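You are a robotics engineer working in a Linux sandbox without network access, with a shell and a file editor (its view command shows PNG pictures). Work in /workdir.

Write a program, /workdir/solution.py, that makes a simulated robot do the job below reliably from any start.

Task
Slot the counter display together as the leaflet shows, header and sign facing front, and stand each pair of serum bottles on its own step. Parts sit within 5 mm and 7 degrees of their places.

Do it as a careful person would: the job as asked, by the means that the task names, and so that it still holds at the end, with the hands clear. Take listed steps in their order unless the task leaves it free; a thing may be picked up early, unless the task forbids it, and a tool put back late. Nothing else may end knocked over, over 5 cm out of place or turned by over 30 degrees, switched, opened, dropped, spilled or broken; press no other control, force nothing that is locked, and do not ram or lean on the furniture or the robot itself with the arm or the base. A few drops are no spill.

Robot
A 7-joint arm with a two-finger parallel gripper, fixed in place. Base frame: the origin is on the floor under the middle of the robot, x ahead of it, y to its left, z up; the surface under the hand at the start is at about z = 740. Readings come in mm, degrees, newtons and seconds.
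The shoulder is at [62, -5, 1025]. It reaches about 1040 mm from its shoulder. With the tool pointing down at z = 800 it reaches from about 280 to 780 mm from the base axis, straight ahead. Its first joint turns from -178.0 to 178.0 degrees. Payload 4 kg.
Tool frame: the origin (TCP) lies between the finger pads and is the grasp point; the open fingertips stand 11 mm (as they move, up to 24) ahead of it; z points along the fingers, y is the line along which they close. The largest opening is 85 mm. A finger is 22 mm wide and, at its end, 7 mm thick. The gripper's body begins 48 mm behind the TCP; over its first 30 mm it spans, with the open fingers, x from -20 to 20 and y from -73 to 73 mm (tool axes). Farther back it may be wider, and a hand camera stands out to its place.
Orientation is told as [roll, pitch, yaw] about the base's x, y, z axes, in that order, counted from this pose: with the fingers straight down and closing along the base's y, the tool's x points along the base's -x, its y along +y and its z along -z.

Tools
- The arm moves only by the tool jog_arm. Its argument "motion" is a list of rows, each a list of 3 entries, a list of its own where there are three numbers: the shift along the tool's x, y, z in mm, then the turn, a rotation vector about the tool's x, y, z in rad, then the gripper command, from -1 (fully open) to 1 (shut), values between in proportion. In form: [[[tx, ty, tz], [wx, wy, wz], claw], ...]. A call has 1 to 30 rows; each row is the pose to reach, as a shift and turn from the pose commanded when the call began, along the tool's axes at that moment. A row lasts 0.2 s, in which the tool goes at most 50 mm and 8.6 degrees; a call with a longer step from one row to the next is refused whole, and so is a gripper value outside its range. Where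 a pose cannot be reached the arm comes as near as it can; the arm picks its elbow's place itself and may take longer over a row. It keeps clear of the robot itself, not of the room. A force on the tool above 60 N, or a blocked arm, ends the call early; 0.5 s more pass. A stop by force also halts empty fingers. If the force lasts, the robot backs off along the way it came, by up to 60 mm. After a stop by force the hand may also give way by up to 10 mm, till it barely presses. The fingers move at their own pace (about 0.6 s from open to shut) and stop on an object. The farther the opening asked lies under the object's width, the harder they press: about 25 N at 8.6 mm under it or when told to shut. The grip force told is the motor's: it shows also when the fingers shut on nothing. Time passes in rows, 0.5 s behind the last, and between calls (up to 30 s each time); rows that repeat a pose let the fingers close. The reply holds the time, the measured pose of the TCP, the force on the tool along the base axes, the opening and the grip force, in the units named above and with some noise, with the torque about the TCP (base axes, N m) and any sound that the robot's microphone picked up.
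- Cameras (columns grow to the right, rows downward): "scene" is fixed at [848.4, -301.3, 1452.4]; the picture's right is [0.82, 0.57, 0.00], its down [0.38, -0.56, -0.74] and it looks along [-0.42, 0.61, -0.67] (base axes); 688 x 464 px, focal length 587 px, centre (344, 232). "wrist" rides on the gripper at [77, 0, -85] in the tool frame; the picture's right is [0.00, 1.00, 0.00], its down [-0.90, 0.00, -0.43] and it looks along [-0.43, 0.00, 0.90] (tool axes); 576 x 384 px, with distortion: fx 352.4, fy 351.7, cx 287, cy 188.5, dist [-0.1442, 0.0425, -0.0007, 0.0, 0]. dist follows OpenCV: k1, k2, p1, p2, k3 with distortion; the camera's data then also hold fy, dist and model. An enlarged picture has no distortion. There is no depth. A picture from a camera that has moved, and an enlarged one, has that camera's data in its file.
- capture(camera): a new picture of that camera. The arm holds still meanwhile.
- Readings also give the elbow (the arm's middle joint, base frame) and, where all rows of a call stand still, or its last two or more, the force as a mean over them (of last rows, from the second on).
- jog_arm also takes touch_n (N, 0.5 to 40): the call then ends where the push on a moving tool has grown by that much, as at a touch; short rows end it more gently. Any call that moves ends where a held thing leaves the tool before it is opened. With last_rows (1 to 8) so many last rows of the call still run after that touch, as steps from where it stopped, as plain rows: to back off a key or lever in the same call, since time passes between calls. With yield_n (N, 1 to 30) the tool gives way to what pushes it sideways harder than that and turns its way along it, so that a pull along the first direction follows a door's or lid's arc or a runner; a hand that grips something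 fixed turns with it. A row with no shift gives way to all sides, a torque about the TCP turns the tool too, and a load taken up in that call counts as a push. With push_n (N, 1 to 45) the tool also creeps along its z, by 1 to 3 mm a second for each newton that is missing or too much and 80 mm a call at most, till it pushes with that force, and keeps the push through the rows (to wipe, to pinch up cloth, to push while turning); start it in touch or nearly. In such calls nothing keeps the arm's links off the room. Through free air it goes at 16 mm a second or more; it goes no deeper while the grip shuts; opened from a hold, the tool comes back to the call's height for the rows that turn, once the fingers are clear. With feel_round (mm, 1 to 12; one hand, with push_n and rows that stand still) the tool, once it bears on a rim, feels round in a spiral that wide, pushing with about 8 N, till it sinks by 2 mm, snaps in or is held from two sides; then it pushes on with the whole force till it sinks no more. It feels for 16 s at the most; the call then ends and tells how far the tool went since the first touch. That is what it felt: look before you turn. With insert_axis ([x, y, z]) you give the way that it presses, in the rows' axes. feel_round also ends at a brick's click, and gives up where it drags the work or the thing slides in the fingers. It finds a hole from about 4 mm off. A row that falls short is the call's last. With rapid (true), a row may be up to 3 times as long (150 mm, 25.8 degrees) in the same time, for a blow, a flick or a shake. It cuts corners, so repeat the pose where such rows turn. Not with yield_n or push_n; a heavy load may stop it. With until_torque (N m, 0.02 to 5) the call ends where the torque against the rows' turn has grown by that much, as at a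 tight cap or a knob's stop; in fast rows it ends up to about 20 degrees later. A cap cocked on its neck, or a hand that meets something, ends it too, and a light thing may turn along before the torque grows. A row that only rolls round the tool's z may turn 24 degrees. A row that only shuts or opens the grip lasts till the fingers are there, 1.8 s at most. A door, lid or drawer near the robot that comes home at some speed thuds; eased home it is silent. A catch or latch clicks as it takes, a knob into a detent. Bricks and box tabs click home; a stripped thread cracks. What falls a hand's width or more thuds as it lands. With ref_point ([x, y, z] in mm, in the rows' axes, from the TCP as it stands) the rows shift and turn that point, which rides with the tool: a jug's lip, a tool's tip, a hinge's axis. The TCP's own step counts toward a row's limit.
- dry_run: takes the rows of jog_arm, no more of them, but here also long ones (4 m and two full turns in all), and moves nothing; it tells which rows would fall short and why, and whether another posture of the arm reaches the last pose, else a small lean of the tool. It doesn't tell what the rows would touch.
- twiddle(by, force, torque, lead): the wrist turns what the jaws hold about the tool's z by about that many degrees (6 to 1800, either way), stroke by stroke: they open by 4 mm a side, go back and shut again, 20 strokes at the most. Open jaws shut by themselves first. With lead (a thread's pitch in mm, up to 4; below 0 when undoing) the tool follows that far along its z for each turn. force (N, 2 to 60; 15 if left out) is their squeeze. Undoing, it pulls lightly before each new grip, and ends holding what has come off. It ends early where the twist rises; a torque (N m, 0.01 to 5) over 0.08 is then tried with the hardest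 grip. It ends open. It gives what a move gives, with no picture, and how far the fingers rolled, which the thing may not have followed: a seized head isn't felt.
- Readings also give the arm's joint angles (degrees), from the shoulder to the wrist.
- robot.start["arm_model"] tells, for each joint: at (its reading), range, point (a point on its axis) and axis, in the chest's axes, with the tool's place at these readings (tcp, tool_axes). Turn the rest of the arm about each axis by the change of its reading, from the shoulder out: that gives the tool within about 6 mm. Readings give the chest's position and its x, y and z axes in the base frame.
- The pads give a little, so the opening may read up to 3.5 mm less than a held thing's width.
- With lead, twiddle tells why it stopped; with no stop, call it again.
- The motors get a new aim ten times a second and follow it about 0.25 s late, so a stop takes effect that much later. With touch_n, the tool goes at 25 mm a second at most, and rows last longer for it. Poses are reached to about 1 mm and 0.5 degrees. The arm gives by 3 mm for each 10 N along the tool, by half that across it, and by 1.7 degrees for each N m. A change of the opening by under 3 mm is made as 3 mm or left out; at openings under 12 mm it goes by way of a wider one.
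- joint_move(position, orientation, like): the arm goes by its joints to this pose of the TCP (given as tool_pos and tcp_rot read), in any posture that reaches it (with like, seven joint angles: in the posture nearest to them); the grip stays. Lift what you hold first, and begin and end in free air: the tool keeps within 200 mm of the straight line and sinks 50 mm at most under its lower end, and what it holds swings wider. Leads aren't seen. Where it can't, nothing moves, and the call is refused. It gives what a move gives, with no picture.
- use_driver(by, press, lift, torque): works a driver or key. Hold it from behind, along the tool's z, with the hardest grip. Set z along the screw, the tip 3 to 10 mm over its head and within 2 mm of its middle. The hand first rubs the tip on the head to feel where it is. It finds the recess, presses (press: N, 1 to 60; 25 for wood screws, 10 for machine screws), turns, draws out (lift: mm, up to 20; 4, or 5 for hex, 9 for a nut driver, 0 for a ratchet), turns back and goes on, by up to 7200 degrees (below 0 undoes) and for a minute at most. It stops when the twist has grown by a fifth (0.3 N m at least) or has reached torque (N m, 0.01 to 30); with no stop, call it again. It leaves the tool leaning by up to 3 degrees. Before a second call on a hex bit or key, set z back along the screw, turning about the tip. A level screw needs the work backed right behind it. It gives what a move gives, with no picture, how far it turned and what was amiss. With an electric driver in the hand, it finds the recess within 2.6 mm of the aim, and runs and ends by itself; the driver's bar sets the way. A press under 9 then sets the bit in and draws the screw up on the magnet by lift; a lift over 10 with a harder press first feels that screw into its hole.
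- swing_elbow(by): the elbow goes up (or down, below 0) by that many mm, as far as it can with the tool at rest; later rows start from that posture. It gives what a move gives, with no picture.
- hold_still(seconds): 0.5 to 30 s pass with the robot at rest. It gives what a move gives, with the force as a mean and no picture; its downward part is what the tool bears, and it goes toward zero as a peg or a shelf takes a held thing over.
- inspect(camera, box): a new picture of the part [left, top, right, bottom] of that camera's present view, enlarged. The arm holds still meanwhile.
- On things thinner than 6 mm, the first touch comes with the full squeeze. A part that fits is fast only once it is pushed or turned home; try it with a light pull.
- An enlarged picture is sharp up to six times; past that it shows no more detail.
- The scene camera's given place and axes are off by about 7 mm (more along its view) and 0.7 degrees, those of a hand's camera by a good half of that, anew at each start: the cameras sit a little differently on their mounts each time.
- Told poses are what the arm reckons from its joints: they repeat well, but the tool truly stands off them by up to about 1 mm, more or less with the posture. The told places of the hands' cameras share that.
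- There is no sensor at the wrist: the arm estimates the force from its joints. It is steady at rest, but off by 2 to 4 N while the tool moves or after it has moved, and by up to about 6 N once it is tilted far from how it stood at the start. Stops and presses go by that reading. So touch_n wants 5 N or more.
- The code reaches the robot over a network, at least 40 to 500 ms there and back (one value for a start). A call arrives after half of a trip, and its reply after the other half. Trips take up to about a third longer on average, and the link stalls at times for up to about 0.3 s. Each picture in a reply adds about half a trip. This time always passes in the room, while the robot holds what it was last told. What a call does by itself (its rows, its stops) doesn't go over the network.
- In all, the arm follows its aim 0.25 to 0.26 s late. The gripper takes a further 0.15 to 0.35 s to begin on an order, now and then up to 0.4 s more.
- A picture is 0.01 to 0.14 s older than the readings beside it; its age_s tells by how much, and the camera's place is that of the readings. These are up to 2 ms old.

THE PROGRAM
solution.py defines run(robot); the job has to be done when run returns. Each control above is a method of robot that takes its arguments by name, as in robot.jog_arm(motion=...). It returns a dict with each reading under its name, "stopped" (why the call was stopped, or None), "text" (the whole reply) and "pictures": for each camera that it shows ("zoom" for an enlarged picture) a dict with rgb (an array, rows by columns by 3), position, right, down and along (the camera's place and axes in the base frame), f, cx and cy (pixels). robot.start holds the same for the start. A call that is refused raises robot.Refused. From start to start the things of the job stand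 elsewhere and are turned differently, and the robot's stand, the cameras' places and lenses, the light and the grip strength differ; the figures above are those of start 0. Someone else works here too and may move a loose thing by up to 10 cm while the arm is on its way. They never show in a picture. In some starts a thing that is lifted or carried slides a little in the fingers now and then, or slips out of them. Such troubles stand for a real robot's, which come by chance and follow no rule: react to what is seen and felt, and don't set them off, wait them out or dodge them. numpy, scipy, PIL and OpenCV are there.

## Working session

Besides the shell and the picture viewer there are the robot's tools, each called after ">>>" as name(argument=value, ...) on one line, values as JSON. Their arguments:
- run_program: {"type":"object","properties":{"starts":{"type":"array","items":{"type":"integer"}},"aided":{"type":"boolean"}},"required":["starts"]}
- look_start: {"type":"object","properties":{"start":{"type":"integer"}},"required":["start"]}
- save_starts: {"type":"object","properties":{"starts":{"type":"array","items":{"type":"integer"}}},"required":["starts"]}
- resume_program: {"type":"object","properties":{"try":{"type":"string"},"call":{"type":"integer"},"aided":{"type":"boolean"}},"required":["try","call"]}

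Start 0 reads:
clock: 0.0
tool_pos: [386.3, 246.4, 1081.7]
tcp_rot: [0.0, 0.0, 0.0]
ft_force: [0.0, 0.0, 0.0]
wrist_torque: [0.0, 0.0, 0.0]
width: 85.1
grasp_force: 0.1
joint angles: [21.8, 14.6, -20.1, 83.9, 5.0, 82.3, 138.1]
elbow: [159.0, 33.0, 1433.2]
chest position: [0.0, 0.1, 1024.7]
chest axes: [[1.0, 0.0, 0.0], [0.0, 1.0, 0.0], [0.0, 0.0, 1.0]]
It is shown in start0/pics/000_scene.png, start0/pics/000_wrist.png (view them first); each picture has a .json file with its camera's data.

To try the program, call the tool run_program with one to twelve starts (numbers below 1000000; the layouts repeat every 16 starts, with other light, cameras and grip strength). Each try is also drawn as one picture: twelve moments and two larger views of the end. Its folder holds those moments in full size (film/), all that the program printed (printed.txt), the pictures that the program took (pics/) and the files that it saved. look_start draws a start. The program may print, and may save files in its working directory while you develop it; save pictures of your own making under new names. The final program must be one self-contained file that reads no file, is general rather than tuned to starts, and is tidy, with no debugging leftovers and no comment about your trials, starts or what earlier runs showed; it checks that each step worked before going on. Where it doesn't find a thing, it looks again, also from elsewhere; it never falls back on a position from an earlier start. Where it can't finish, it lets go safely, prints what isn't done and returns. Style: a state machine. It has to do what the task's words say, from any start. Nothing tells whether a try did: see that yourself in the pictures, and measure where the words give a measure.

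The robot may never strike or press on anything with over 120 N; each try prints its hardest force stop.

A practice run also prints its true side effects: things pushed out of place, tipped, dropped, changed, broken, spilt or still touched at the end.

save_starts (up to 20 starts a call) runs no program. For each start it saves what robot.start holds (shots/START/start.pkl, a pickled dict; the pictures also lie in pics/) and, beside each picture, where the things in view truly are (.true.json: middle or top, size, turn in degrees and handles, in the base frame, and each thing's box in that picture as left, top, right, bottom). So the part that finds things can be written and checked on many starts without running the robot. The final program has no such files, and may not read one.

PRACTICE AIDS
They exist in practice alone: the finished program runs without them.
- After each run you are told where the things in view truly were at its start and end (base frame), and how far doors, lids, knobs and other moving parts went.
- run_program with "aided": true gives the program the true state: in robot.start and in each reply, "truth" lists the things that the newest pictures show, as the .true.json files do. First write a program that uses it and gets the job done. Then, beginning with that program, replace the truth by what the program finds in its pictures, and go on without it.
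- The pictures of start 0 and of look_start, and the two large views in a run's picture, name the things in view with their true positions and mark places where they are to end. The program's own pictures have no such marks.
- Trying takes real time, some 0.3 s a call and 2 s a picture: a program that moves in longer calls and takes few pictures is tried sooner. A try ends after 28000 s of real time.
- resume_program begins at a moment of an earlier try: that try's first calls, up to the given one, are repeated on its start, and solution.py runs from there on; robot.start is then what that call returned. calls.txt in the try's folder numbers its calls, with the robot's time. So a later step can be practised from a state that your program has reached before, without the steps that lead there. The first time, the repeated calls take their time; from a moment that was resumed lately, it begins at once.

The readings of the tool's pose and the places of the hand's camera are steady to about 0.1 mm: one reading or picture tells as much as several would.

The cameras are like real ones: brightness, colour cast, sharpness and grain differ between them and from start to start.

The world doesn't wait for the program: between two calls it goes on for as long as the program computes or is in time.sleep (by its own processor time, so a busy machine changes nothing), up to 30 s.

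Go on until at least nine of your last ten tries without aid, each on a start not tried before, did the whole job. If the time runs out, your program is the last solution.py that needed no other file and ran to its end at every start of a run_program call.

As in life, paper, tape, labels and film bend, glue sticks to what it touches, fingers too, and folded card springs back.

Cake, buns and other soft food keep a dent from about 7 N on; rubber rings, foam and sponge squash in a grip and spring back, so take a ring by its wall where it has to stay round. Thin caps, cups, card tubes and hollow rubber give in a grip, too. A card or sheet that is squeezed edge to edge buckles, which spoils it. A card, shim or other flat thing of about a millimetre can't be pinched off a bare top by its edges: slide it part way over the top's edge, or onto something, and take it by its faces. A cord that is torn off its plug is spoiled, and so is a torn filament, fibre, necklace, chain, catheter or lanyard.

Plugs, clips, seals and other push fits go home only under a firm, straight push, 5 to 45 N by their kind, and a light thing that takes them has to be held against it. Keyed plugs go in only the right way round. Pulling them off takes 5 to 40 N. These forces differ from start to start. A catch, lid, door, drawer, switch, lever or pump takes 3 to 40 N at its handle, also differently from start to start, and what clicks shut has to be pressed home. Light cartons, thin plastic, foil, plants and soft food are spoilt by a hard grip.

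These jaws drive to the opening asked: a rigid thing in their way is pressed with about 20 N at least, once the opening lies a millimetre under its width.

```bash
cd /workdir; ls -laR . | head -50; cat start0/pics/*.json; nproc; free -g; python3 -c "import cv2, scipy, numpy; print(cv2.__version__, scipy.__version__, numpy.__version__)"
```

```text
.:
total 16
drwxr-xr-x  4 agent agent 4096 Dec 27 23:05 .
drwxr-xr-x 22 root  root  4096 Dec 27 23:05 ..
drwxr-xr-x  2 agent agent 4096 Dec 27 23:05 pics
drwxr-xr-x  3 agent agent 4096 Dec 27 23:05 start0

./pics:
total 8
drwxr-xr-x 2 agent agent 4096 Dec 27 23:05 .
drwxr-xr-x 4 agent agent 4096 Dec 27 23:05 ..

./start0:
total 12
drwxr-xr-x 3 agent agent 4096 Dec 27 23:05 .
drwxr-xr-x 4 agent agent 4096 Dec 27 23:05 ..
drwxr-xr-x 2 agent agent 4096 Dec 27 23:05 pics

./start0/pics:
total 784
drwxr-xr-x 2 agent agent   4096 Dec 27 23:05 .
drwxr-xr-x 3 agent agent   4096 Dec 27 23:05 ..
-rw-r--r-- 1 agent agent    196 Jan  1  1970 000_scene.json
-rw-r--r-- 1 agent agent 448252 Jan  1  1970 000_scene.png
-rw-r--r-- 1 agent agent    267 Jan  1  1970 000_wrist.json
-rw-r--r-- 1 agent agent 332702 Jan  1  1970 000_wrist.png
{"position": [848.4, -301.3, 1452.4], "right": [0.8228, 0.5683, 0.0], "down": [0.3834, -0.5551, -0.7382], "along": [-0.4195, 0.6074, -0.6746], "f": 586.6, "cx": 344.0, "cy": 232.0, "age_s": 0.047}{"position": [309.1, 247.6, 1165.3], "right": [0.0003, 1.0, -0.0005], "down": [0.9031, 0.0, 0.4294], "along": [0.4294, -0.0005, -0.9031], "f": 352.4, "cx": 287.0, "cy": 188.5, "fy": 351.7, "dist": [-0.1442, 0.0425, -0.0007, 0.0, 0], "model": "radial", "age_s": 0.042}2
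               total        used        free      shared  buff/cache   available
Mem:               3           0           3           0           0           3
Swap:              0           0           0
4.12.0 1.16.1 2.3.5
```

View /workdir/start0/pics/000_scene.png

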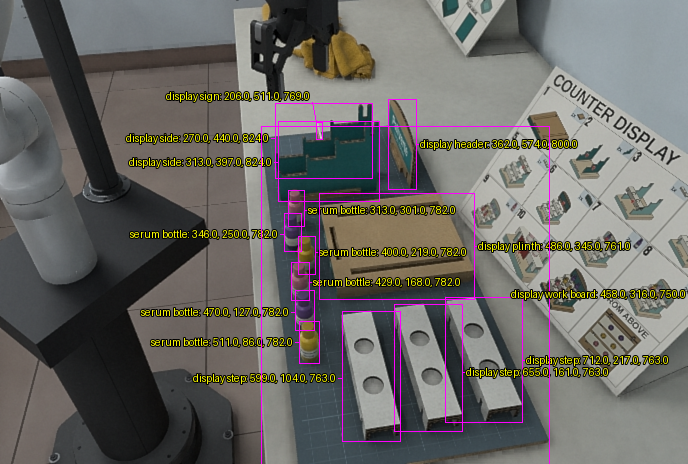

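View /workdir/start0/pics/000_wrist.png

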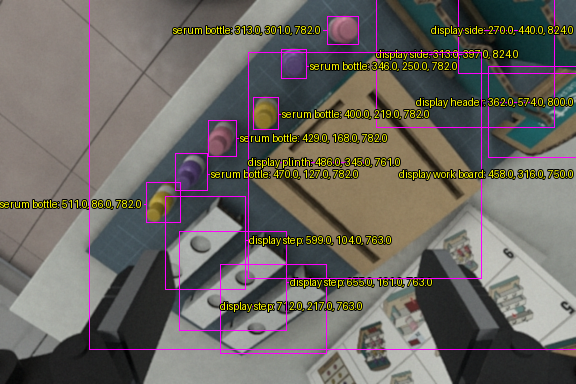

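>>> save_starts(starts=[0,1,2,3,4,5,6,7,8,9,10,11,12,13,14,15])

```text
shots/0: start.pkl, pics/000_scene.true.json, pics/000_wrist.true.json
shots/1: start.pkl, pics/000_scene.true.json, pics/000_wrist.true.json
shots/2: start.pkl, pics/000_scene.true.json, pics/000_wrist.true.json
shots/3: start.pkl, pics/000_scene.true.json, pics/000_wrist.true.json
shots/4: start.pkl, pics/000_scene.true.json, pics/000_wrist.true.json
shots/5: start.pkl, pics/000_scene.true.json, pics/000_wrist.true.json
shots/6: start.pkl, pics/000_scene.true.json, pics/000_wrist.true.json
shots/7: start.pkl, pics/000_scene.true.json, pics/000_wrist.true.json
shots/8: start.pkl, pics/000_scene.true.json, pics/000_wrist.true.json
shots/9: start.pkl, pics/000_scene.true.json, pics/000_wrist.true.json
shots/10: start.pkl, pics/000_scene.true.json, pics/000_wrist.true.json
shots/11: start.pkl, pics/000_scene.true.json, pics/000_wrist.true.json
shots/12: start.pkl, pics/000_scene.true.json, pics/000_wrist.true.json
shots/13: start.pkl, pics/000_scene.true.json, pics/000_wrist.true.json
shots/14: start.pkl, pics/000_scene.true.json, pics/000_wrist.true.json
shots/15: start.pkl, pics/000_scene.true.json, pics/000_wrist.true.json
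```

>>> look_start(start=1)

```text
clock: 0.0
tool_pos: [486.9, -80.0, 1019.0]
tcp_rot: [0.0, 0.0, 0.0]
ft_force: [0.0, 0.0, 0.0]
wrist_torque: [0.0, 0.0, 0.0]
width: 85.1
grasp_force: 0.0
joint angles: [22.5, 22.5, 48.1, 90.2, -17.2, 75.0, -152.1]
elbow: [216.1, 56.1, 1411.9]
chest position: [0.1, 0.2, 1024.9]
chest axes: [[1.0, 0.0, 0.0], [0.0, 1.0, 0.0], [0.0, 0.0, 1.0]]
pictures: runs/002_start1/pics/000_scene.png, runs/002_start1/pics/000_wrist.png
```

```bash
cd /workdir; ls -R shots/0 runs; cat shots/0/pics/000_scene.true.json; echo; python3 -c "
import pickle
d=pickle.load(open('shots/0/start.pkl','rb'))
for k,v in d.items():
    if k=='pictures':
        for c,p in v.items(): print(c,{a:(b if a!='rgb' else b.shape) for a,b in p.items()})
    else: print(k,':',v)
"
```

```text
runs:
002_start1

runs/002_start1:
pics

runs/002_start1/pics:
000_scene.json
000_scene.png
000_wrist.json
000_wrist.png

shots/0:
pics
start.pkl

shots/0/pics:
000_scene.json
000_scene.png
000_scene.true.json
000_wrist.json
000_wrist.png
000_wrist.true.json
{"time_s": 0.0, "things": [{"name": "display side", "centre": [313.0, 397.0, 824.0], "size": [6.0, 184.0, 152.0], "yaw": -45.0, "tilt": 0, "foot_top_z": [748.0, 900.0], "box": [278, 121, 379, 201]}, {"name": "display side", "centre": [270.0, 440.0, 824.0], "size": [6.0, 184.0, 152.0], "yaw": -45.0, "tilt": 0, "foot_top_z": [748.0, 900.0], "box": [275, 103, 372, 178]}, {"name": "display step", "centre": [712.0, 217.0, 763.0], "size": [184.0, 44.0, 30.0], "yaw": -45.0, "tilt": 0, "foot_top_z": [748.0, 778.0], "box": [445, 297, 522, 422]}, {"name": "serum bottle", "centre": [429.0, 168.0, 782.0], "size": [26.0, 26.0, 68.0], "yaw": -20.0, "tilt": 0, "foot_top_z": [748.0, 816.0], "box": [291, 262, 309, 300]}, {"name": "serum bottle", "centre":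 [313.0, 301.0, 782.0], "size": [26.0, 26.0, 68.0], "yaw": -23.0, "tilt": 0, "foot_top_z": [748.0, 816.0], "box": [288, 190, 304, 226]}, {"name": "display step", "centre": [655.0, 161.0, 763.0], "size": [184.0, 44.0, 30.0], "yaw": -45.0, "tilt": 0, "foot_top_z": [748.0, 778.0], "box": [394, 304, 462, 431]}, {"name": "serum bottle", "centre": [511.0, 86.0, 782.0], "size": [26.0, 26.0, 68.0], "yaw": 30.0, "tilt": 0, "foot_top_z": [748.0, 816.0], "box": [299, 321, 319, 363]}, {"name": "serum bottle", "centre": [400.0, 219.0, 782.0], "size": [26.0, 26.0, 68.0], "yaw": -45.0, "tilt": 0, "foot_top_z": [748.0, 816.0], "box": [298, 236, 315, 274]}, {"name": "display step", "centre": [599.0, 104.0, 763.0], "size": [184.0, 44.0, 30.0], "yaw": -45.0, "tilt": 0, "foot_top_z": [748.0, 778.0], "box": [342, 311, 400, 441]}, {"name": "serum bottle", "centre": [346.0, 250.0, 782.0], "size": [26.0, 26.0, 68.0], "yaw": -70.0, "tilt": 0, "foot_top_z": [748.0, 816.0], "box": [284, 213, 301, 251]}, {"name": "serum bottle", "centre": [470.0, 127.0, 782.0], "size": [26.0, 26.0, 68.0], "yaw": 5.0, "tilt": 0, "foot_top_z": [748.0, 816.0], "box": [295, 290, 314, 330]}, {"name": "display header", "centre": [362.0, 574.0, 800.0], "size": [196.0, 6.0, 105.0], "yaw": -45.0, "tilt": 0, "foot_top_z": [748.0, 853.0], "box": [388, 99, 416, 189]}, {"name": "display sign", "centre": [206.0, 511.0, 769.0], "size": [80.0, 4.0, 42.0], "yaw": -45.0, "tilt": 0, "foot_top_z": [748.0, 790.0], "box": [316, 122, 322, 139]}, {"name": "display plinth", "centre": [486.0, 345.0, 761.0], "size": [200.0, 222.0, 26.0], "yaw": -45.0, "tilt": 0, "foot_top_z": [748.0, 774.0], "box": [319, 193, 474, 299]}, {"name": "display work board", "centre": [458.0, 316.0, 750.0], "size": [760.0, 320.0, 20.0], "yaw": -45.0, "tilt": 0, "foot_top_z":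 [740.0, 760.0], "box": [261, 126, 549, 464]}]}
stopped : None
text : clock: 0.0
tool_pos: [386.3, 246.4, 1081.7]
tcp_rot: [0.0, 0.0, 0.0]
ft_force: [0.0, 0.0, 0.0]
wrist_torque: [0.0, 0.0, 0.0]
width: 85.1
grasp_force: 0.1
joint angles: [21.8, 14.6, -20.1, 83.9, 5.0, 82.3, 138.1]
elbow: [159.0, 33.0, 1433.2]
chest position: [0.0, 0.1, 1024.7]
chest axes: [[1.0, 0.0, 0.0], [0.0, 1.0, 0.0], [0.0, 0.0, 1.0]]
clock : 0.0
tool_pos : [386.3, 246.4, 1081.7]
tcp_rot : [0.0, 0.0, 0.0]
ft_force : [0.0, 0.0, 0.0]
wrist_torque : [0.0, 0.0, 0.0]
width : 85.1
grasp_force : 0.1
joint angles : [21.8, 14.6, -20.1, 83.9, 5.0, 82.3, 138.1]
elbow : [159.0, 33.0, 1433.2]
chest position : [0.0, 0.1, 1024.7]
chest axes : [[1.0, 0.0, 0.0], [0.0, 1.0, 0.0], [0.0, 0.0, 1.0]]
scene {'position': array([ 848.4, -301.3, 1452.4]), 'right': array([0.8228, 0.5683, 0.    ]), 'down': array([ 0.3834, -0.5551, -0.7382]), 'along': array([-0.4195,  0.6074, -0.6746]), 'f': 586.6, 'cx': 344.0, 'cy': 232.0, 'age_s': 0.047, 'rgb': (464, 688, 3)}
wrist {'position': array([ 309.1,  247.6, 1165.3]), 'right': array([ 3.e-04,  1.e+00, -5.e-04]), 'down': array([0.9031, 0.    , 0.4294]), 'along': array([ 4.294e-01, -5.000e-04, -9.031e-01]), 'f': 352.4, 'cx': 287.0, 'cy': 188.5, 'fy': 351.7, 'dist': array([-0.1442,  0.0425, -0.0007,  0.    ,  0.    ]), 'model': 'radial', 'age_s': 0.042, 'rgb': (384, 576, 3)}
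arm_model : {'at': [21.76, 14.61, -20.1, 83.93, 5.02, 82.34, 138.07], 'range': [[-175.0, 175.0], [-126.0, 126.0], [-175.0, 175.0], [2.0, 145.0], [-175.0, 175.0], [-117.0, 117.0], [-175.0, 175.0]], 'point': [[60.0, 0.0, -128.4], [62.0, -5.0, 0.0], [113.6, 8.8, 203.6], [158.7, 33.2, 407.7], [308.2, 176.0, 380.5], [386.2, 246.3, 366.4], [386.1, 246.4, 198.9]], 'axis': [[0.0, 0.0, 1.0], [-0.3707, 0.9288, 0.0], [-0.2342, -0.0935, -0.9677], [-0.657, 0.7489, 0.0867], [-0.7373, -0.6623, 0.1333], [-0.6682, 0.744, 0.0], [0.0, -0.0001, 1.0]], 'slides': [False, False, False, False, False, False, False], 'tcp': [386.1, 246.4, 56.9], 'tool_axes': [[-1.0, 0.0, 0.0], [0.0, 1.0, 0.0001], [0.0, 0.0001, -1.0]]}
```

View /workdir/runs/002_start1/pics/000_scene.png

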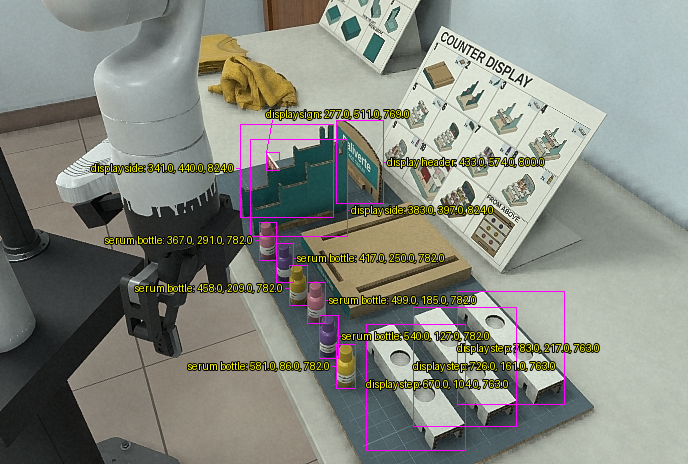

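```bash
cd /workdir; mkdir -p tools view; cat > tools/tab.py <<'E'
import json,pickle,numpy as np
for s in range(16):
    d=pickle.load(open(f'shots/{s}/start.pkl','rb'))
    T=json.load(open(f'shots/{s}/pics/000_scene.true.json'))['things']
    b=[t for t in T if 'board' in t['name']][0]
    a=np.radians(b['yaw']);R=np.array([[np.cos(a),-np.sin(a)],[np.sin(a),np.cos(a)]])
    sc=d['pictures']['scene']
    print('==',s,'board',b['centre'],b['yaw'],b['size'],'tool',d['tool_pos'],d['tcp_rot'],'cam',sc['position'],sc['f'],'chest',d['chest position'], 'wf',d['pictures']['wrist']['f'])
    for t in sorted(T,key=lambda t:t['name']):
        if t is b: continue
        p=R.T@(np.array(t['centre'][:2])-b['centre'][:2])
        print('    ',t['name'],np.round(p),t['centre'][2],t['size'],t['yaw']-b['yaw'],t['tilt'],{k:v for k,v in t.items() if k not in('name','centre','size','yaw','tilt','box','foot_top_z')})
E
python3 tools/tab.py | head -130; python3 tools/tab.py | grep ==
python3 -c "
from PIL import Image
for k in range(4):
    M=Image.new('RGB',(688*2,464*2))
    for i in range(4):
        M.paste(Image.open(f'shots/{k*4+i}/pics/000_scene.png'),(688*(i%2),464*(i//2)))
    M.save(f'view/m{k}.png')
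"
```

```text
== 0 board [458.0, 316.0, 750.0] -45.0 [760.0, 320.0, 20.0] tool [386.3, 246.4, 1081.7] [0.0, 0.0, 0.0] cam [ 848.4 -301.3 1452.4] 586.6 chest [0.0, 0.1, 1024.7] wf 352.4
     display header [-250.  115.] 800.0 [196.0, 6.0, 105.0] 0.0 0 {}
     display plinth [-1. 40.] 761.0 [200.0, 222.0, 26.0] 0.0 0 {}
     display side [-160.  -45.] 824.0 [6.0, 184.0, 152.0] 0.0 0 {}
     display side [-221.  -45.] 824.0 [6.0, 184.0, 152.0] 0.0 0 {}
     display sign [-316.  -40.] 769.0 [80.0, 4.0, 42.0] 0.0 0 {}
     display step [250. 110.] 763.0 [184.0, 44.0, 30.0] 0.0 0 {}
     display step [249.  30.] 763.0 [184.0, 44.0, 30.0] 0.0 0 {}
     display step [250. -50.] 763.0 [184.0, 44.0, 30.0] 0.0 0 {}
     serum bottle [  84. -125.] 782.0 [26.0, 26.0, 68.0] 25.0 0 {}
     serum bottle [ -92. -113.] 782.0 [26.0, 26.0, 68.0] 22.0 0 {}
     serum bottle [ 200. -125.] 782.0 [26.0, 26.0, 68.0] 75.0 0 {}
     serum bottle [  28. -110.] 782.0 [26.0, 26.0, 68.0] 0.0 0 {}
     serum bottle [ -33. -126.] 782.0 [26.0, 26.0, 68.0] -25.0 0 {}
     serum bottle [ 142. -125.] 782.0 [26.0, 26.0, 68.0] 50.0 0 {}
== 0 board [458.0, 316.0, 750.0] -45.0 [760.0, 320.0, 20.0] tool [386.3, 246.4, 1081.7] [0.0, 0.0, 0.0] cam [ 848.4 -301.3 1452.4] 586.6 chest [0.0, 0.1, 1024.7] wf 352.4Traceback (most recent call last):
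  File "/workdir/tools/tab.py", line 5, in <module>
    b=[t for t in T if 'board' in t['name']][0]
      ~~~~~~~~~~~~~~~~~~~~~~~~~~~~~~~~~~~~~~^^^
IndexError: list index out of range
Traceback (most recent call last):
  File "/workdir/tools/tab.py", line 5, in <module>
    b=[t for t in T if 'board' in t['name']][0]
      ~~~~~~~~~~~~~~~~~~~~~~~~~~~~~~~~~~~~~~^^^
IndexError: list index out of range
```

View /workdir/view/m0.png

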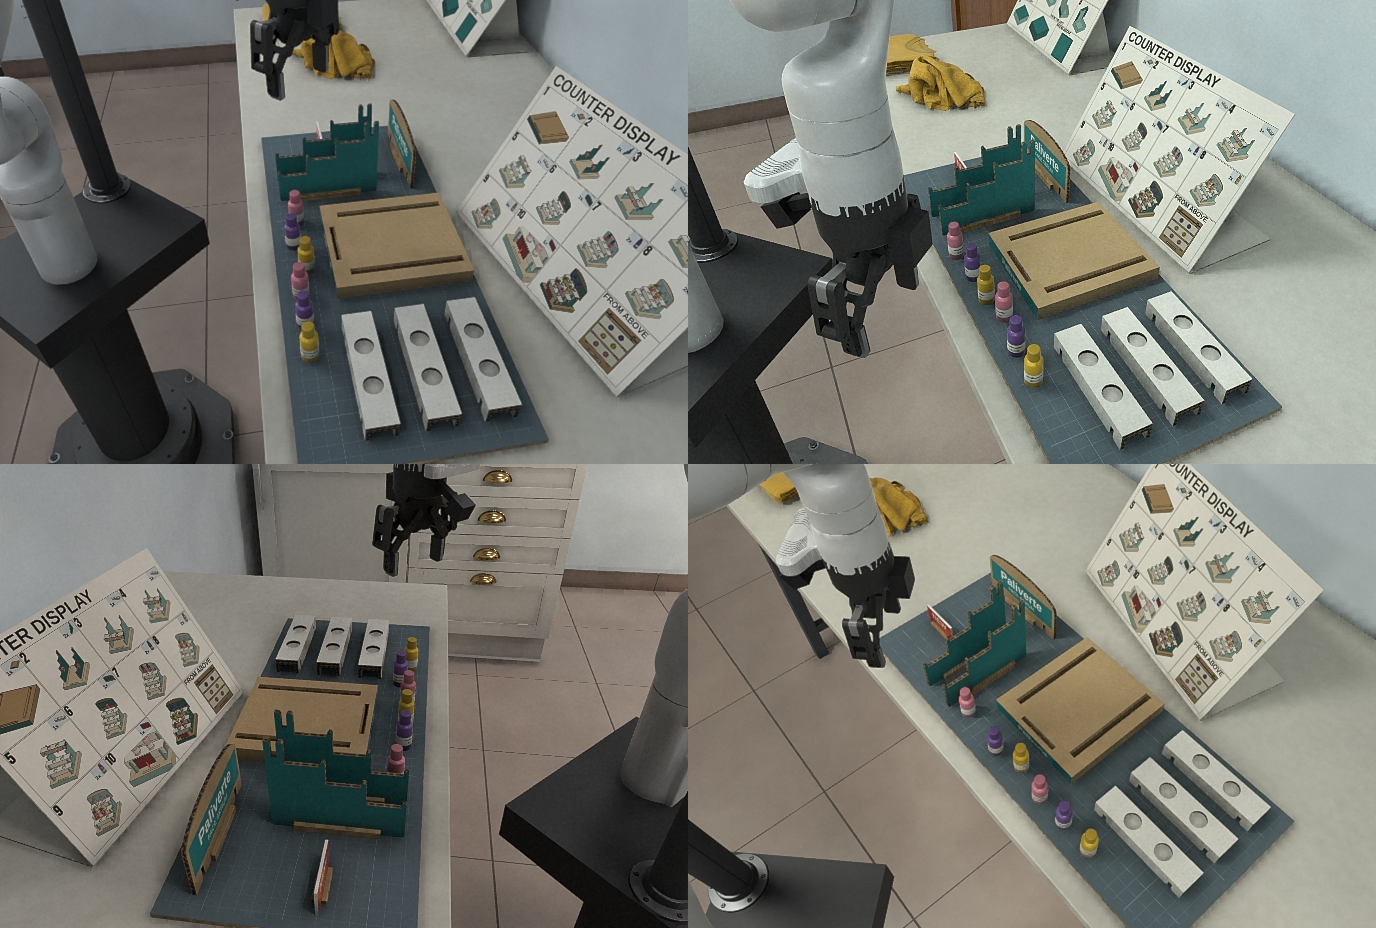

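```bash
cd /workdir; cat > tools/tab.py <<'E'
import json,pickle,numpy as np
for s in range(16):
    d=pickle.load(open(f'shots/{s}/start.pkl','rb'))
    T=json.load(open(f'shots/{s}/pics/000_scene.true.json'))['things']
    b=[t for t in T if 'plinth' in t['name']][0]
    a=np.radians(b['yaw']);R=np.array([[np.cos(a),-np.sin(a)],[np.sin(a),np.cos(a)]])
    sc=d['pictures']['scene']
    print('==',s,'plinth',b['centre'],b['yaw'],b['size'],'tool',d['tool_pos'],d['tcp_rot'],'cam',sc['position'],sc['f'],sc['rgb'].shape,'wf',d['pictures']['wrist']['f'])
    o=''
    for t in sorted(T,key=lambda t:t['name']):
        if t is b: continue
        p=R.T@(np.array(t['centre'][:2])-b['centre'][:2])
        o+=f" {t['name'].split()[-1]}({p[0]:.0f},{p[1]:.0f};{t['yaw']-b['yaw']:.0f})"
    print(o)
E
python3 tools/tab.py
```

```text
== 0 plinth [486.0, 345.0, 761.0] -45.0 [200.0, 222.0, 26.0] tool [386.3, 246.4, 1081.7] [0.0, 0.0, 0.0] cam [ 848.4 -301.3 1452.4] 586.6 (464, 688, 3) wf 352.4
 header(-250,74;0) side(-159,-86;0) side(-220,-86;0) sign(-315,-81;0) step(250,69;0) step(250,-11;0) step(250,-91;0) board(1,-40;0) bottle(85,-165;25) bottle(-91,-153;22) bottle(201,-165;75) bottle(28,-150;0) bottle(-32,-166;-25) bottle(143,-165;50)Traceback (most recent call last):
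  File "/workdir/tools/tab.py", line 5, in <module>
    b=[t for t in T if 'plinth' in t['name']][0]
      ~~~~~~~~~~~~~~~~~~~~~~~~~~~~~~~~~~~~~~~^^^
IndexError: list index out of range
```

View /workdir/view/m1.png

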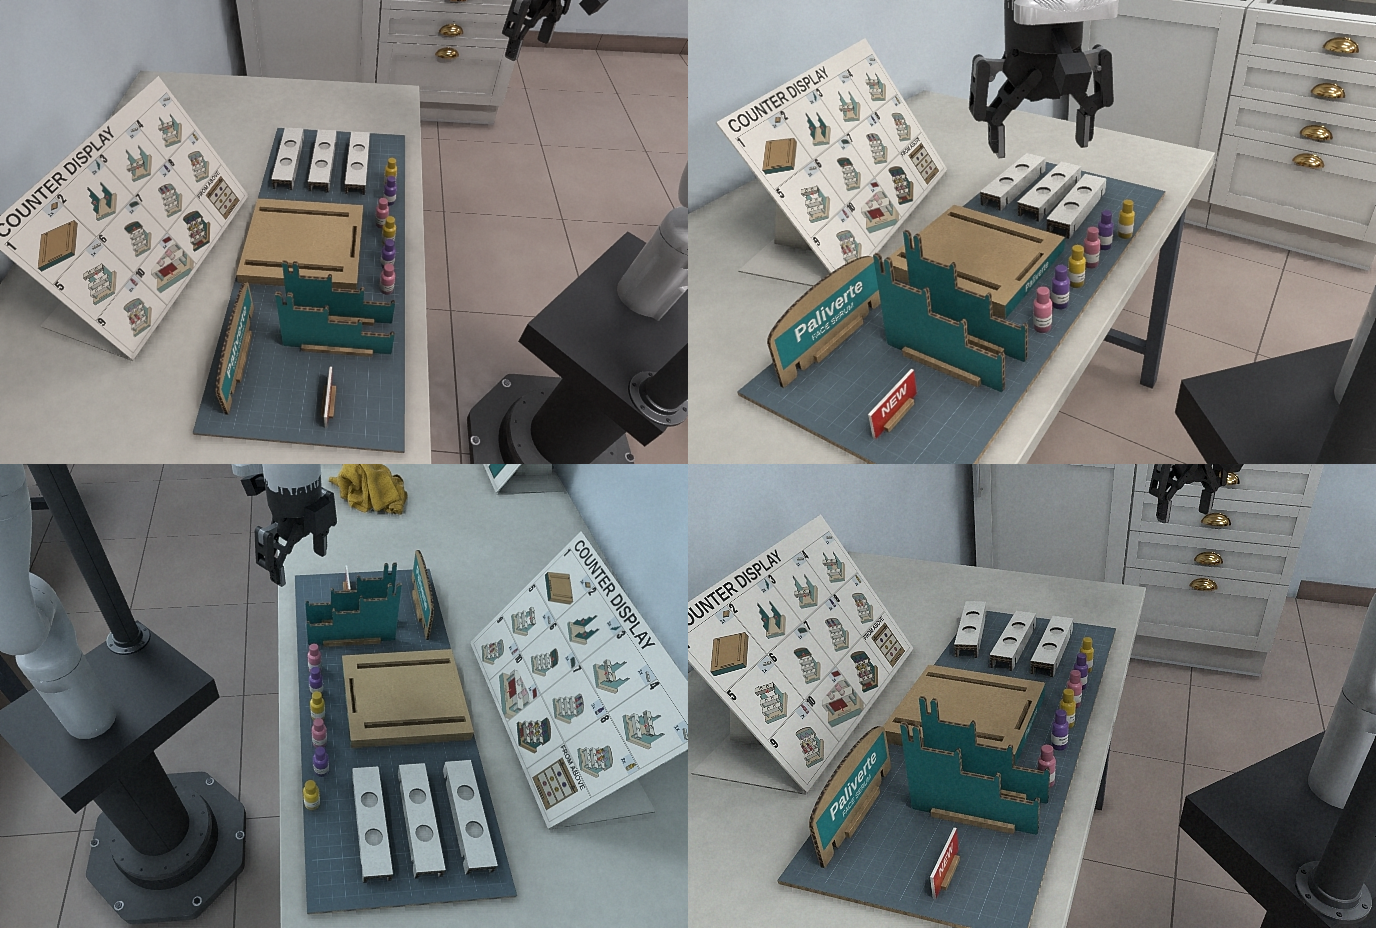

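View /workdir/view/m2.png

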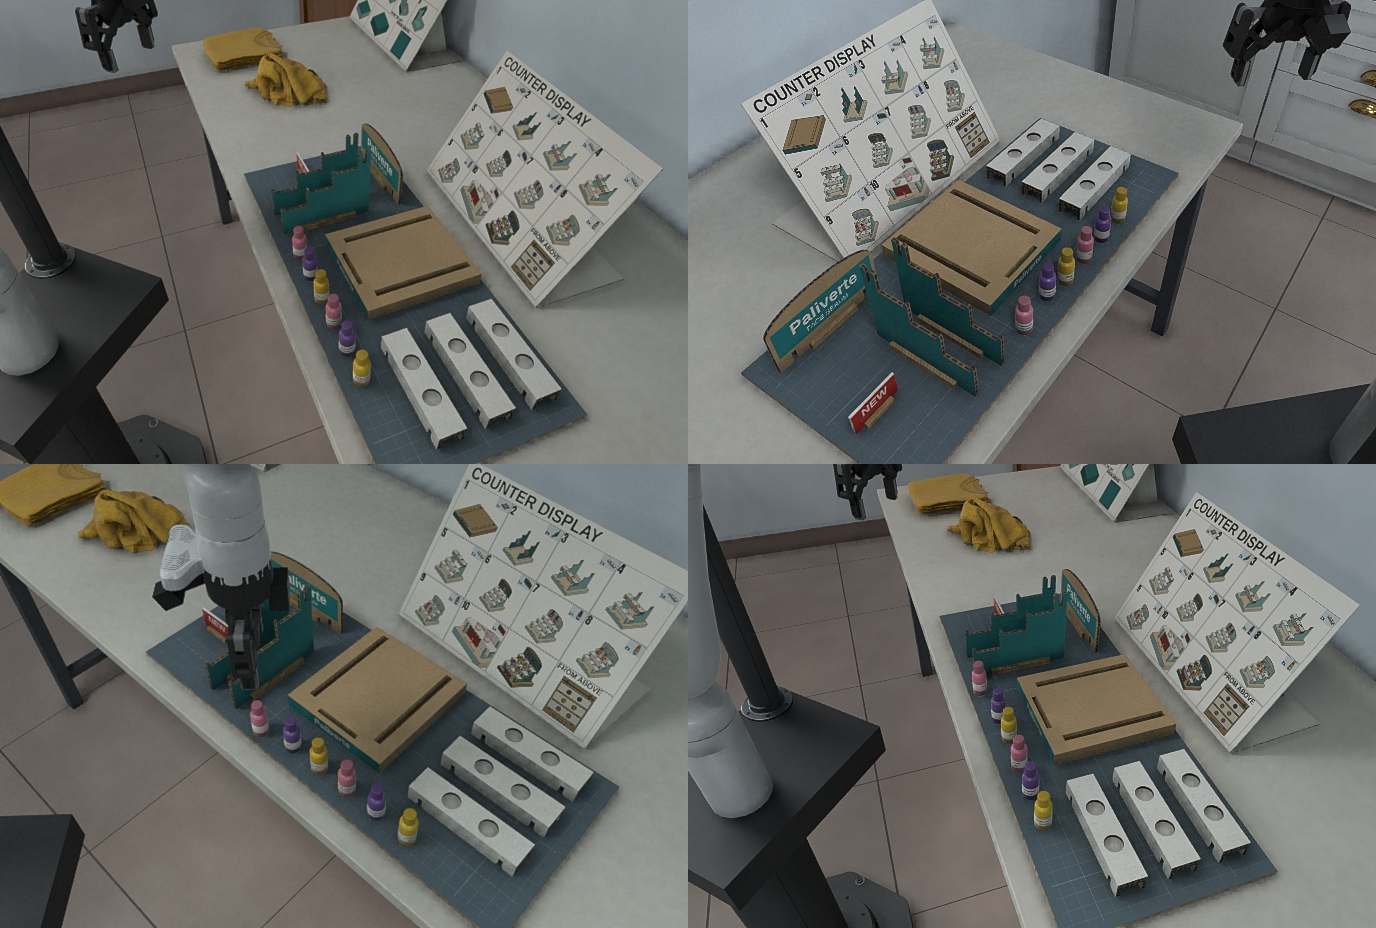

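View /workdir/view/m3.png

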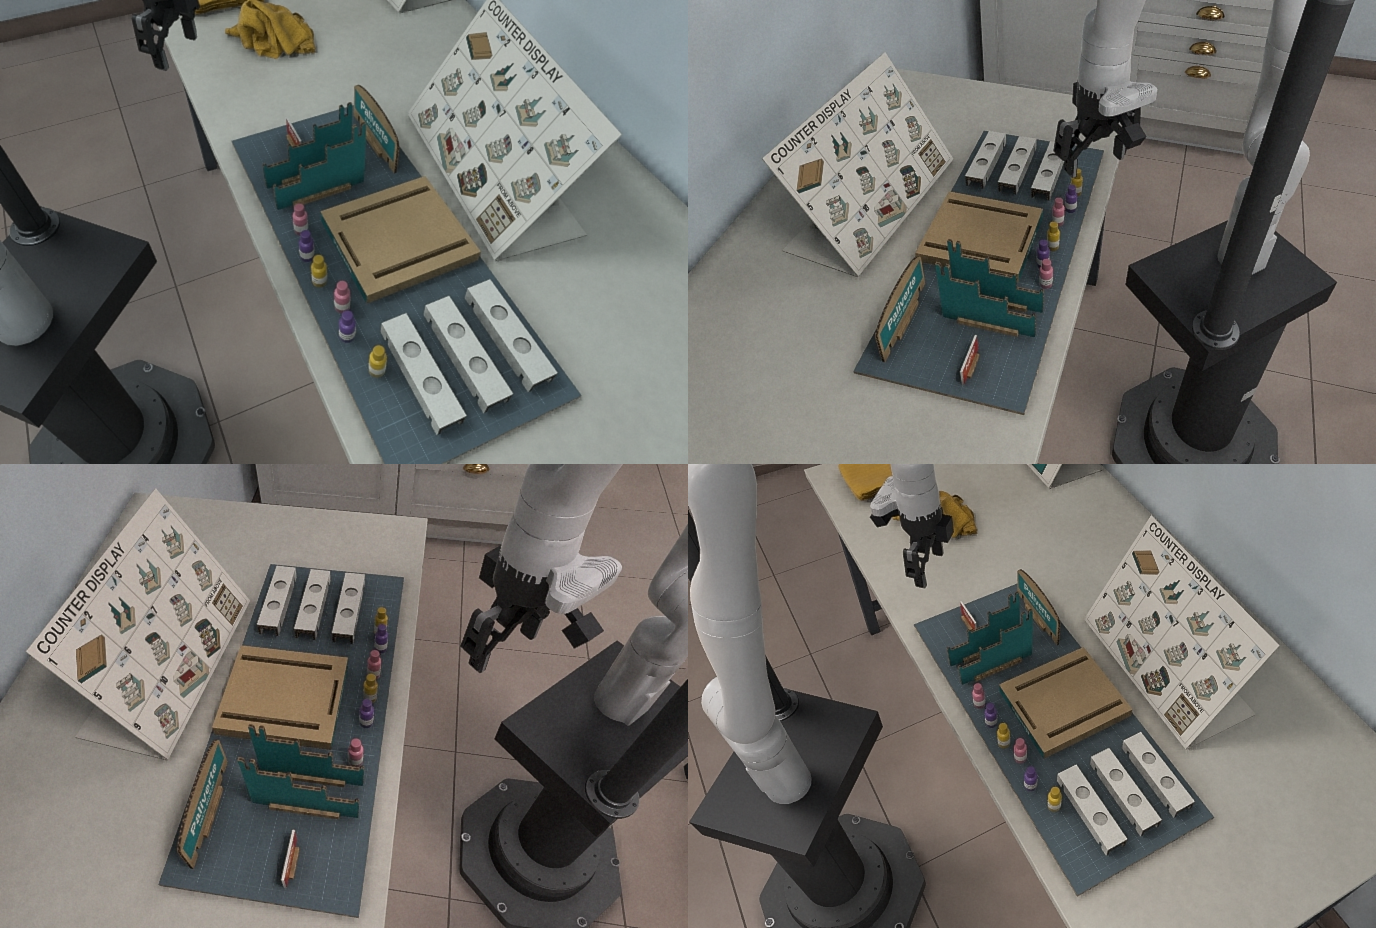

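```bash
cd /workdir; cat > tools/tab.py <<'E'
import json,pickle,numpy as np
for s in range(16):
    d=pickle.load(open(f'shots/{s}/start.pkl','rb'))
    T=json.load(open(f'shots/{s}/pics/000_scene.true.json'))['things']
    b=[t for t in T if 'header' in t['name']][0]
    a=np.radians(b['yaw']);R=np.array([[np.cos(a),-np.sin(a)],[np.sin(a),np.cos(a)]])
    sc=d['pictures']['scene']
    org=np.array(b['centre'][:2])-R@[-250,115]
    print('==',s,'org',org.round(),b['centre'][2],b['yaw'],'tool',d['tool_pos'],d['tcp_rot'],'cam',sc['position'],sc['f'],'wf',d['pictures']['wrist']['f'],d['joint angles'])
    o=''
    for t in sorted(T,key=lambda t:t['name']):
        if t is b: continue
        p=R.T@(np.array(t['centre'][:2])-org)
        o+=f" {t['name'].split()[-1]}({p[0]:.0f},{p[1]:.0f};{t['yaw']-b['yaw']:.0f})"
    print(o)
E
python3 tools/tab.py
```

```text
== 0 org [457. 316.] 800.0 -45.0 tool [386.3, 246.4, 1081.7] [0.0, 0.0, 0.0] cam [ 848.4 -301.3 1452.4] 586.6 wf 352.4 [21.8, 14.6, -20.1, 83.9, 5.0, 82.3, 138.1]
 plinth(-0,41;0) side(-159,-45;0) side(-220,-45;0) sign(-316,-40;0) step(250,110;0) step(249,30;0) step(250,-50;0) board(0,0;0) bottle(84,-125;25) bottle(-92,-113;22) bottle(200,-125;75) bottle(28,-109;0) bottle(-32,-125;-25) bottle(142,-125;50)
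== 1 org [528. 316.] 800.0 -45.0 tool [486.9, -80.0, 1019.0] [0.0, 0.0, 0.0] cam [ 745.7 -411.2 1436.8] 600.8 wf 352.4 [22.5, 22.5, 48.1, 90.2, -17.2, 75.0, -152.1]
 side(-160,-46;0) side(-220,-45;0) sign(-316,-40;0) step(250,110;0) step(249,30;0) step(250,-50;0) bottle(72,-113;16) bottle(-97,-132;116) bottle(200,-125;75) bottle(26,-125;0) bottle(-32,-125;-25) bottle(142,-125;50)
== 2 org [457. 316.] 800.0 -45.0 tool [431.3, 170.0, 1019.9] [0.0, -0.1, -0.1] cam [-175.4  757.6 1368.8] 574.7 wf 352.4 [-4.5, 19.6, -39.6, 92.6, 13.0, 72.4, 142.6]
 plinth(-0,41;0) side(-159,-45;0) side(-220,-45;0) sign(-316,-40;0) step(250,110;0) step(249,30;0) step(250,-50;0) board(0,0;0) bottle(84,-125;25) bottle(-116,-117;66) bottle(200,-125;75) bottle(26,-125;0) bottle(-32,-125;-25) bottle(147,-108;-104)
== 3 org [422. 493.] 800.0 -45.0 tool [182.5, 421.9, 1058.9] [0.0, 0.1, 0.1] cam [ 420.2  -40.4 1639.8] 586.7 wf 352.4 [73.4, 18.0, -0.2, 82.4, 0.0, 79.6, 106.4]
 plinth(-0,41;0) side(-160,-46;0) side(-220,-45;0) sign(-315,-41;0) step(250,110;0) step(250,29;0) step(250,-50;0) board(-0,-0;0) bottle(84,-125;25) bottle(-126,-116;-53) bottle(200,-125;75) bottle(21,-112;120) bottle(-32,-125;-25) bottle(142,-125;50)
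== 4 org [528. 387.] 800.0 -45.0 tool [425.5, 16.9, 1097.6] [0.0, 0.0, -0.1] cam [  18.   782.1 1524.9] 504.7 wf 352.4 [122.4, -35.4, 78.8, 90.7, 34.9, 95.8, 138.0]
 side(-160,-46;0) side(-220,-45;0) sign(-315,-41;0) step(250,110;0) step(250,29;0) step(250,-50;0) bottle(75,-111;-130) bottle(-90,-125;-50) bottle(200,-125;75) bottle(26,-125;0) bottle(-32,-125;-25) bottle(142,-125;50)
== 5 org [457. 387.] 800.0 -45.0 tool [246.7, 388.0, 1070.0] [0.0, -0.1, -0.1] cam [-330.1  571.  1349. ] 616.8 wf 352.4 [62.0, 16.7, -3.0, 82.2, 0.9, 81.1, 114.9]
 plinth(-0,41;0) side(-159,-45;0) side(-220,-45;0) sign(-315,-41;0) step(250,110;0) step(250,29;0) step(225,-38;182) board(-0,-0;0) bottle(84,-125;25) bottle(-90,-125;-50) bottle(192,-145;84) bottle(26,-125;0) bottle(-32,-125;-25) bottle(142,-125;50)
== 6 org [457. 387.] 800.0 -45.0 tool [320.1, 328.3, 1046.2] [0.0, 0.1, 0.0] cam [ 786.6 -118.1 1583.5] 531.5 wf 352.4 [47.1, 15.9, -5.7, 87.8, 1.6, 76.4, 127.0]
 plinth(-0,41;0) side(-159,-45;0) side(-220,-45;0) sign(-315,-41;0) step(250,110;0) step(250,29;0) step(250,-50;0) board(-0,-0;0) bottle(84,-125;25) bottle(-90,-125;-50) bottle(203,-145;150) bottle(26,-125;0) bottle(-32,-125;-25) bottle(142,-125;50)
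== 7 org [457. 387.] 800.0 -45.0 tool [459.8, 14.3, 1047.9] [0.0, 0.0, -0.1] cam [-266.9  748.7 1377.7] 606.0 wf 352.4 [-46.4, 45.3, -96.7, 89.6, 45.2, 95.0, 131.8]
 side(-159,-45;0) side(-220,-45;0) sign(-315,-41;0) step(270,128;13) step(250,29;0) step(250,-50;0) bottle(84,-125;25) bottle(-121,-124;191) bottle(200,-125;75) bottle(26,-125;0) bottle(-32,-125;-25) bottle(142,-125;50)
== 8 org [528. 387.] 800.0 -45.0 tool [87.9, 366.0, 1098.9] [0.0, 0.0, 0.0] cam [ 741.5 -281.4 1498.7] 550.1 wf 352.4 [83.9, 7.5, -1.7, 88.7, 0.2, 83.8, 94.3]
 side(-160,-46;0) side(-220,-45;0) sign(-315,-41;0) step(250,110;0) step(250,29;0) step(250,-50;0) bottle(84,-125;25) bottle(-90,-125;-50) bottle(200,-125;75) bottle(26,-125;0) bottle(-32,-125;-25) bottle(142,-125;50)
== 9 org [492. 422.] 800.0 -45.0 tool [431.6, 53.7, 1093.4] [0.0, -0.1, -0.1] cam [-231.   494.8 1527.9] 637.4 wf 352.4 [-45.2, 26.7, -82.1, 86.8, 26.5, 89.3, 143.5]
 side(-159,-45;0) side(-220,-45;0) sign(-315,-39;0) step(250,110;0) step(250,31;0) step(250,-50;0) bottle(84,-125;25) bottle(-89,-125;-50) bottle(200,-125;75) bottle(26,-125;0) bottle(-17,-118;-26) bottle(142,-125;50)
== 10 org [598. 387.] 800.0 -45.0 tool [453.4, 281.0, 1002.5] [0.0, 0.0, 0.0] cam [ 549.7 -270.7 1571.9] 637.4 wf 352.4 [24.7, 27.0, -17.0, 80.7, 8.0, 73.5, 137.8]
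 plinth(0,41;0) side(-159,-45;0) side(-220,-44;0) sign(-314,-40;0) step(250,110;0) step(251,30;0) step(250,-50;0) board(0,0;0) bottle(84,-125;25) bottle(-92,-137;187) bottle(200,-125;75) bottle(26,-125;0) bottle(-32,-125;-25) bottle(142,-125;50)
== 11 org [457. 387.] 800.0 -45.0 tool [31.9, 459.2, 1028.8] [0.0, 0.0, 0.0] cam [ 716.5 -289.4 1468. ] 567.4 wf 352.4 [92.4, 21.7, -1.4, 82.6, 0.5, 75.7, 86.1]
 side(-159,-45;0) side(-220,-45;0) sign(-315,-41;0) step(250,110;0) step(250,29;0) step(250,-50;0) bottle(84,-125;25) bottle(-113,-138;150) bottle(200,-125;75) bottle(19,-122;136) bottle(-32,-125;-25) bottle(142,-125;50)
== 12 org [563. 352.] 800.0 -45.0 tool [166.6, 428.5, 1020.4] [0.0, 0.0, 0.0] cam [ 722.7 -251.1 1586.7] 572.0 wf 352.4 [74.7, 19.6, -1.6, 87.3, 0.6, 73.1, 103.6]
 side(-159,-45;0) side(-220,-46;0) sign(-314,-40;0) step(251,109;0) step(251,30;0) step(251,-50;0) bottle(89,-110;201) bottle(-92,-113;-76) bottle(215,-107;-61) bottle(26,-125;0) bottle(-32,-125;-25) bottle(142,-125;50)
== 13 org [351. 422.] 800.0 -45.0 tool [135.4, 351.1, 1093.5] [0.0, 0.0, 0.0] cam [-508.9  843.7 1729.1] 637.4 wf 352.4 [77.2, 6.4, -0.5, 90.8, 0.1, 82.7, 102.3]
 plinth(-0,41;0) side(-160,-46;0) side(-220,-45;0) sign(-316,-40;0) step(250,110;0) step(249,30;0) step(250,-50;0) board(-0,-0;0) bottle(92,-107;153) bottle(-90,-125;-50) bottle(200,-125;75) bottle(16,-114;38) bottle(-40,-106;136) bottle(142,-125;50)
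== 14 org [422. 493.] 800.0 -45.0 tool [132.6, 351.3, 1085.5] [-0.1, 0.0, 0.1] cam [-107.4  777.9 1602.4] 536.5 wf 352.4 [77.6, 6.6, -0.5, 92.1, 0.1, 81.4, 101.9]
 side(-160,-46;0) side(-220,-45;0) sign(-315,-41;0) step(250,110;0) step(250,29;0) step(250,-50;0) bottle(84,-125;25) bottle(-117,-117;143) bottle(200,-125;75) bottle(26,-125;0) bottle(-32,-125;-25) bottle(154,-132;159)
== 15 org [528. 316.] 800.0 -45.0 tool [266.0, 375.5, 1057.5] [0.0, 0.0, 0.0] cam [ 695.8 -452.3 1913.1] 637.4 wf 352.4 [59.6, 16.6, -2.0, 84.7, 0.6, 78.7, 118.4]
 plinth(-0,41;0) side(-160,-46;0) side(-220,-45;0) sign(-316,-40;0) step(250,110;0) step(249,30;0) step(250,-50;0) board(-0,-0;0) bottle(75,-112;-81) bottle(-90,-125;-50) bottle(204,-106;-31) bottle(26,-125;0) bottle(-32,-125;-25) bottle(142,-125;50)
```

```bash
cd /workdir; cat > tools/base.py <<'E'
import numpy as np, cv2, pickle, time, os
from scipy.spatial.transform import Rotation as Rot
R0=np.diag([-1.,1.,-1.])
def rmat(rpy): return Rot.from_euler('xyz',rpy,degrees=True).as_matrix()@R0
def rpy(R): return Rot.from_matrix(R@R0).as_euler('xyz',degrees=True)
class Arm:
    def __init__(s,robot):
        s.r=robot; s.last=robot.start; s.p=np.array(s.last['tool_pos'],float); s.R=rmat(s.last['tcp_rot']); s.g=-1
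    def go(s,p,R=None,g=None,v=40,w=7,hold=0,**kw):
        p=np.array(p,float); R=s.R if R is None else R
        if g is not None: s.g=g
        while True:
            d=s.R.T@(p-s.p); rv=Rot.from_matrix(s.R.T@R).as_rotvec()
            n=int(max(1,np.ceil(np.linalg.norm(d)/v),np.ceil(np.degrees(np.linalg.norm(rv))/w)))
            m=min(n,30-hold)
            rows=[[list(d*(i+1)/n),list(rv*(i+1)/n),s.g] for i in range(m)]
            rows+= [rows[-1]]*hold
            s.last=s.r.jog_arm(motion=rows,**kw)
            s.p=s.p+s.R@d*m/n; s.R=s.R@Rot.from_rotvec(rv*m/n).as_matrix()
            if s.last['stopped']:
                print('STOP',s.last['text'])
                s.p=np.array(s.last['tool_pos'],float); s.R=rmat(s.last['tcp_rot']); break
            if m==n: break
        return s.last
def frame(truth):
    b=[t for t in truth if 'header' in t['name']][0]
    a=np.radians(b['yaw']);R=np.array([[np.cos(a),-np.sin(a),0],[np.sin(a),np.cos(a),0],[0,0,1]])
    org=np.array([*b['centre'][:2],0])-R@[-250,115,0]; org[2]=748
    return org,R
E
cat tools/base.py > solution.py; cat >> solution.py <<'E'
def run(robot):
    print(os.getcwd(), os.listdir('.'), os.path.exists('/workdir/tools'))
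    print(robot.start.keys()); print(robot.start['truth'])
    tr=robot.start['truth']; tr=tr['things'] if isinstance(tr,dict) else tr
    org,B=frame(tr)
    a=Arm(robot)
    r=a.go(org+B@[0,60,350],rmat([0,-20,45]))
    print(r['text']); print(r.keys(), r['pictures'].keys())
    r=robot.capture(camera='wrist'); print(r['text'])
    for j in range(2):
        for i in range(2):
            r=robot.inspect(camera='wrist',box=[100+i*180,60+j*140,100+i*180+200,60+j*140+150])
    print(r['text'],{k:(v if k!='rgb' else v.shape) for k,v in r['pictures']['zoom'].items()})
E
```

```text
(no output)
```

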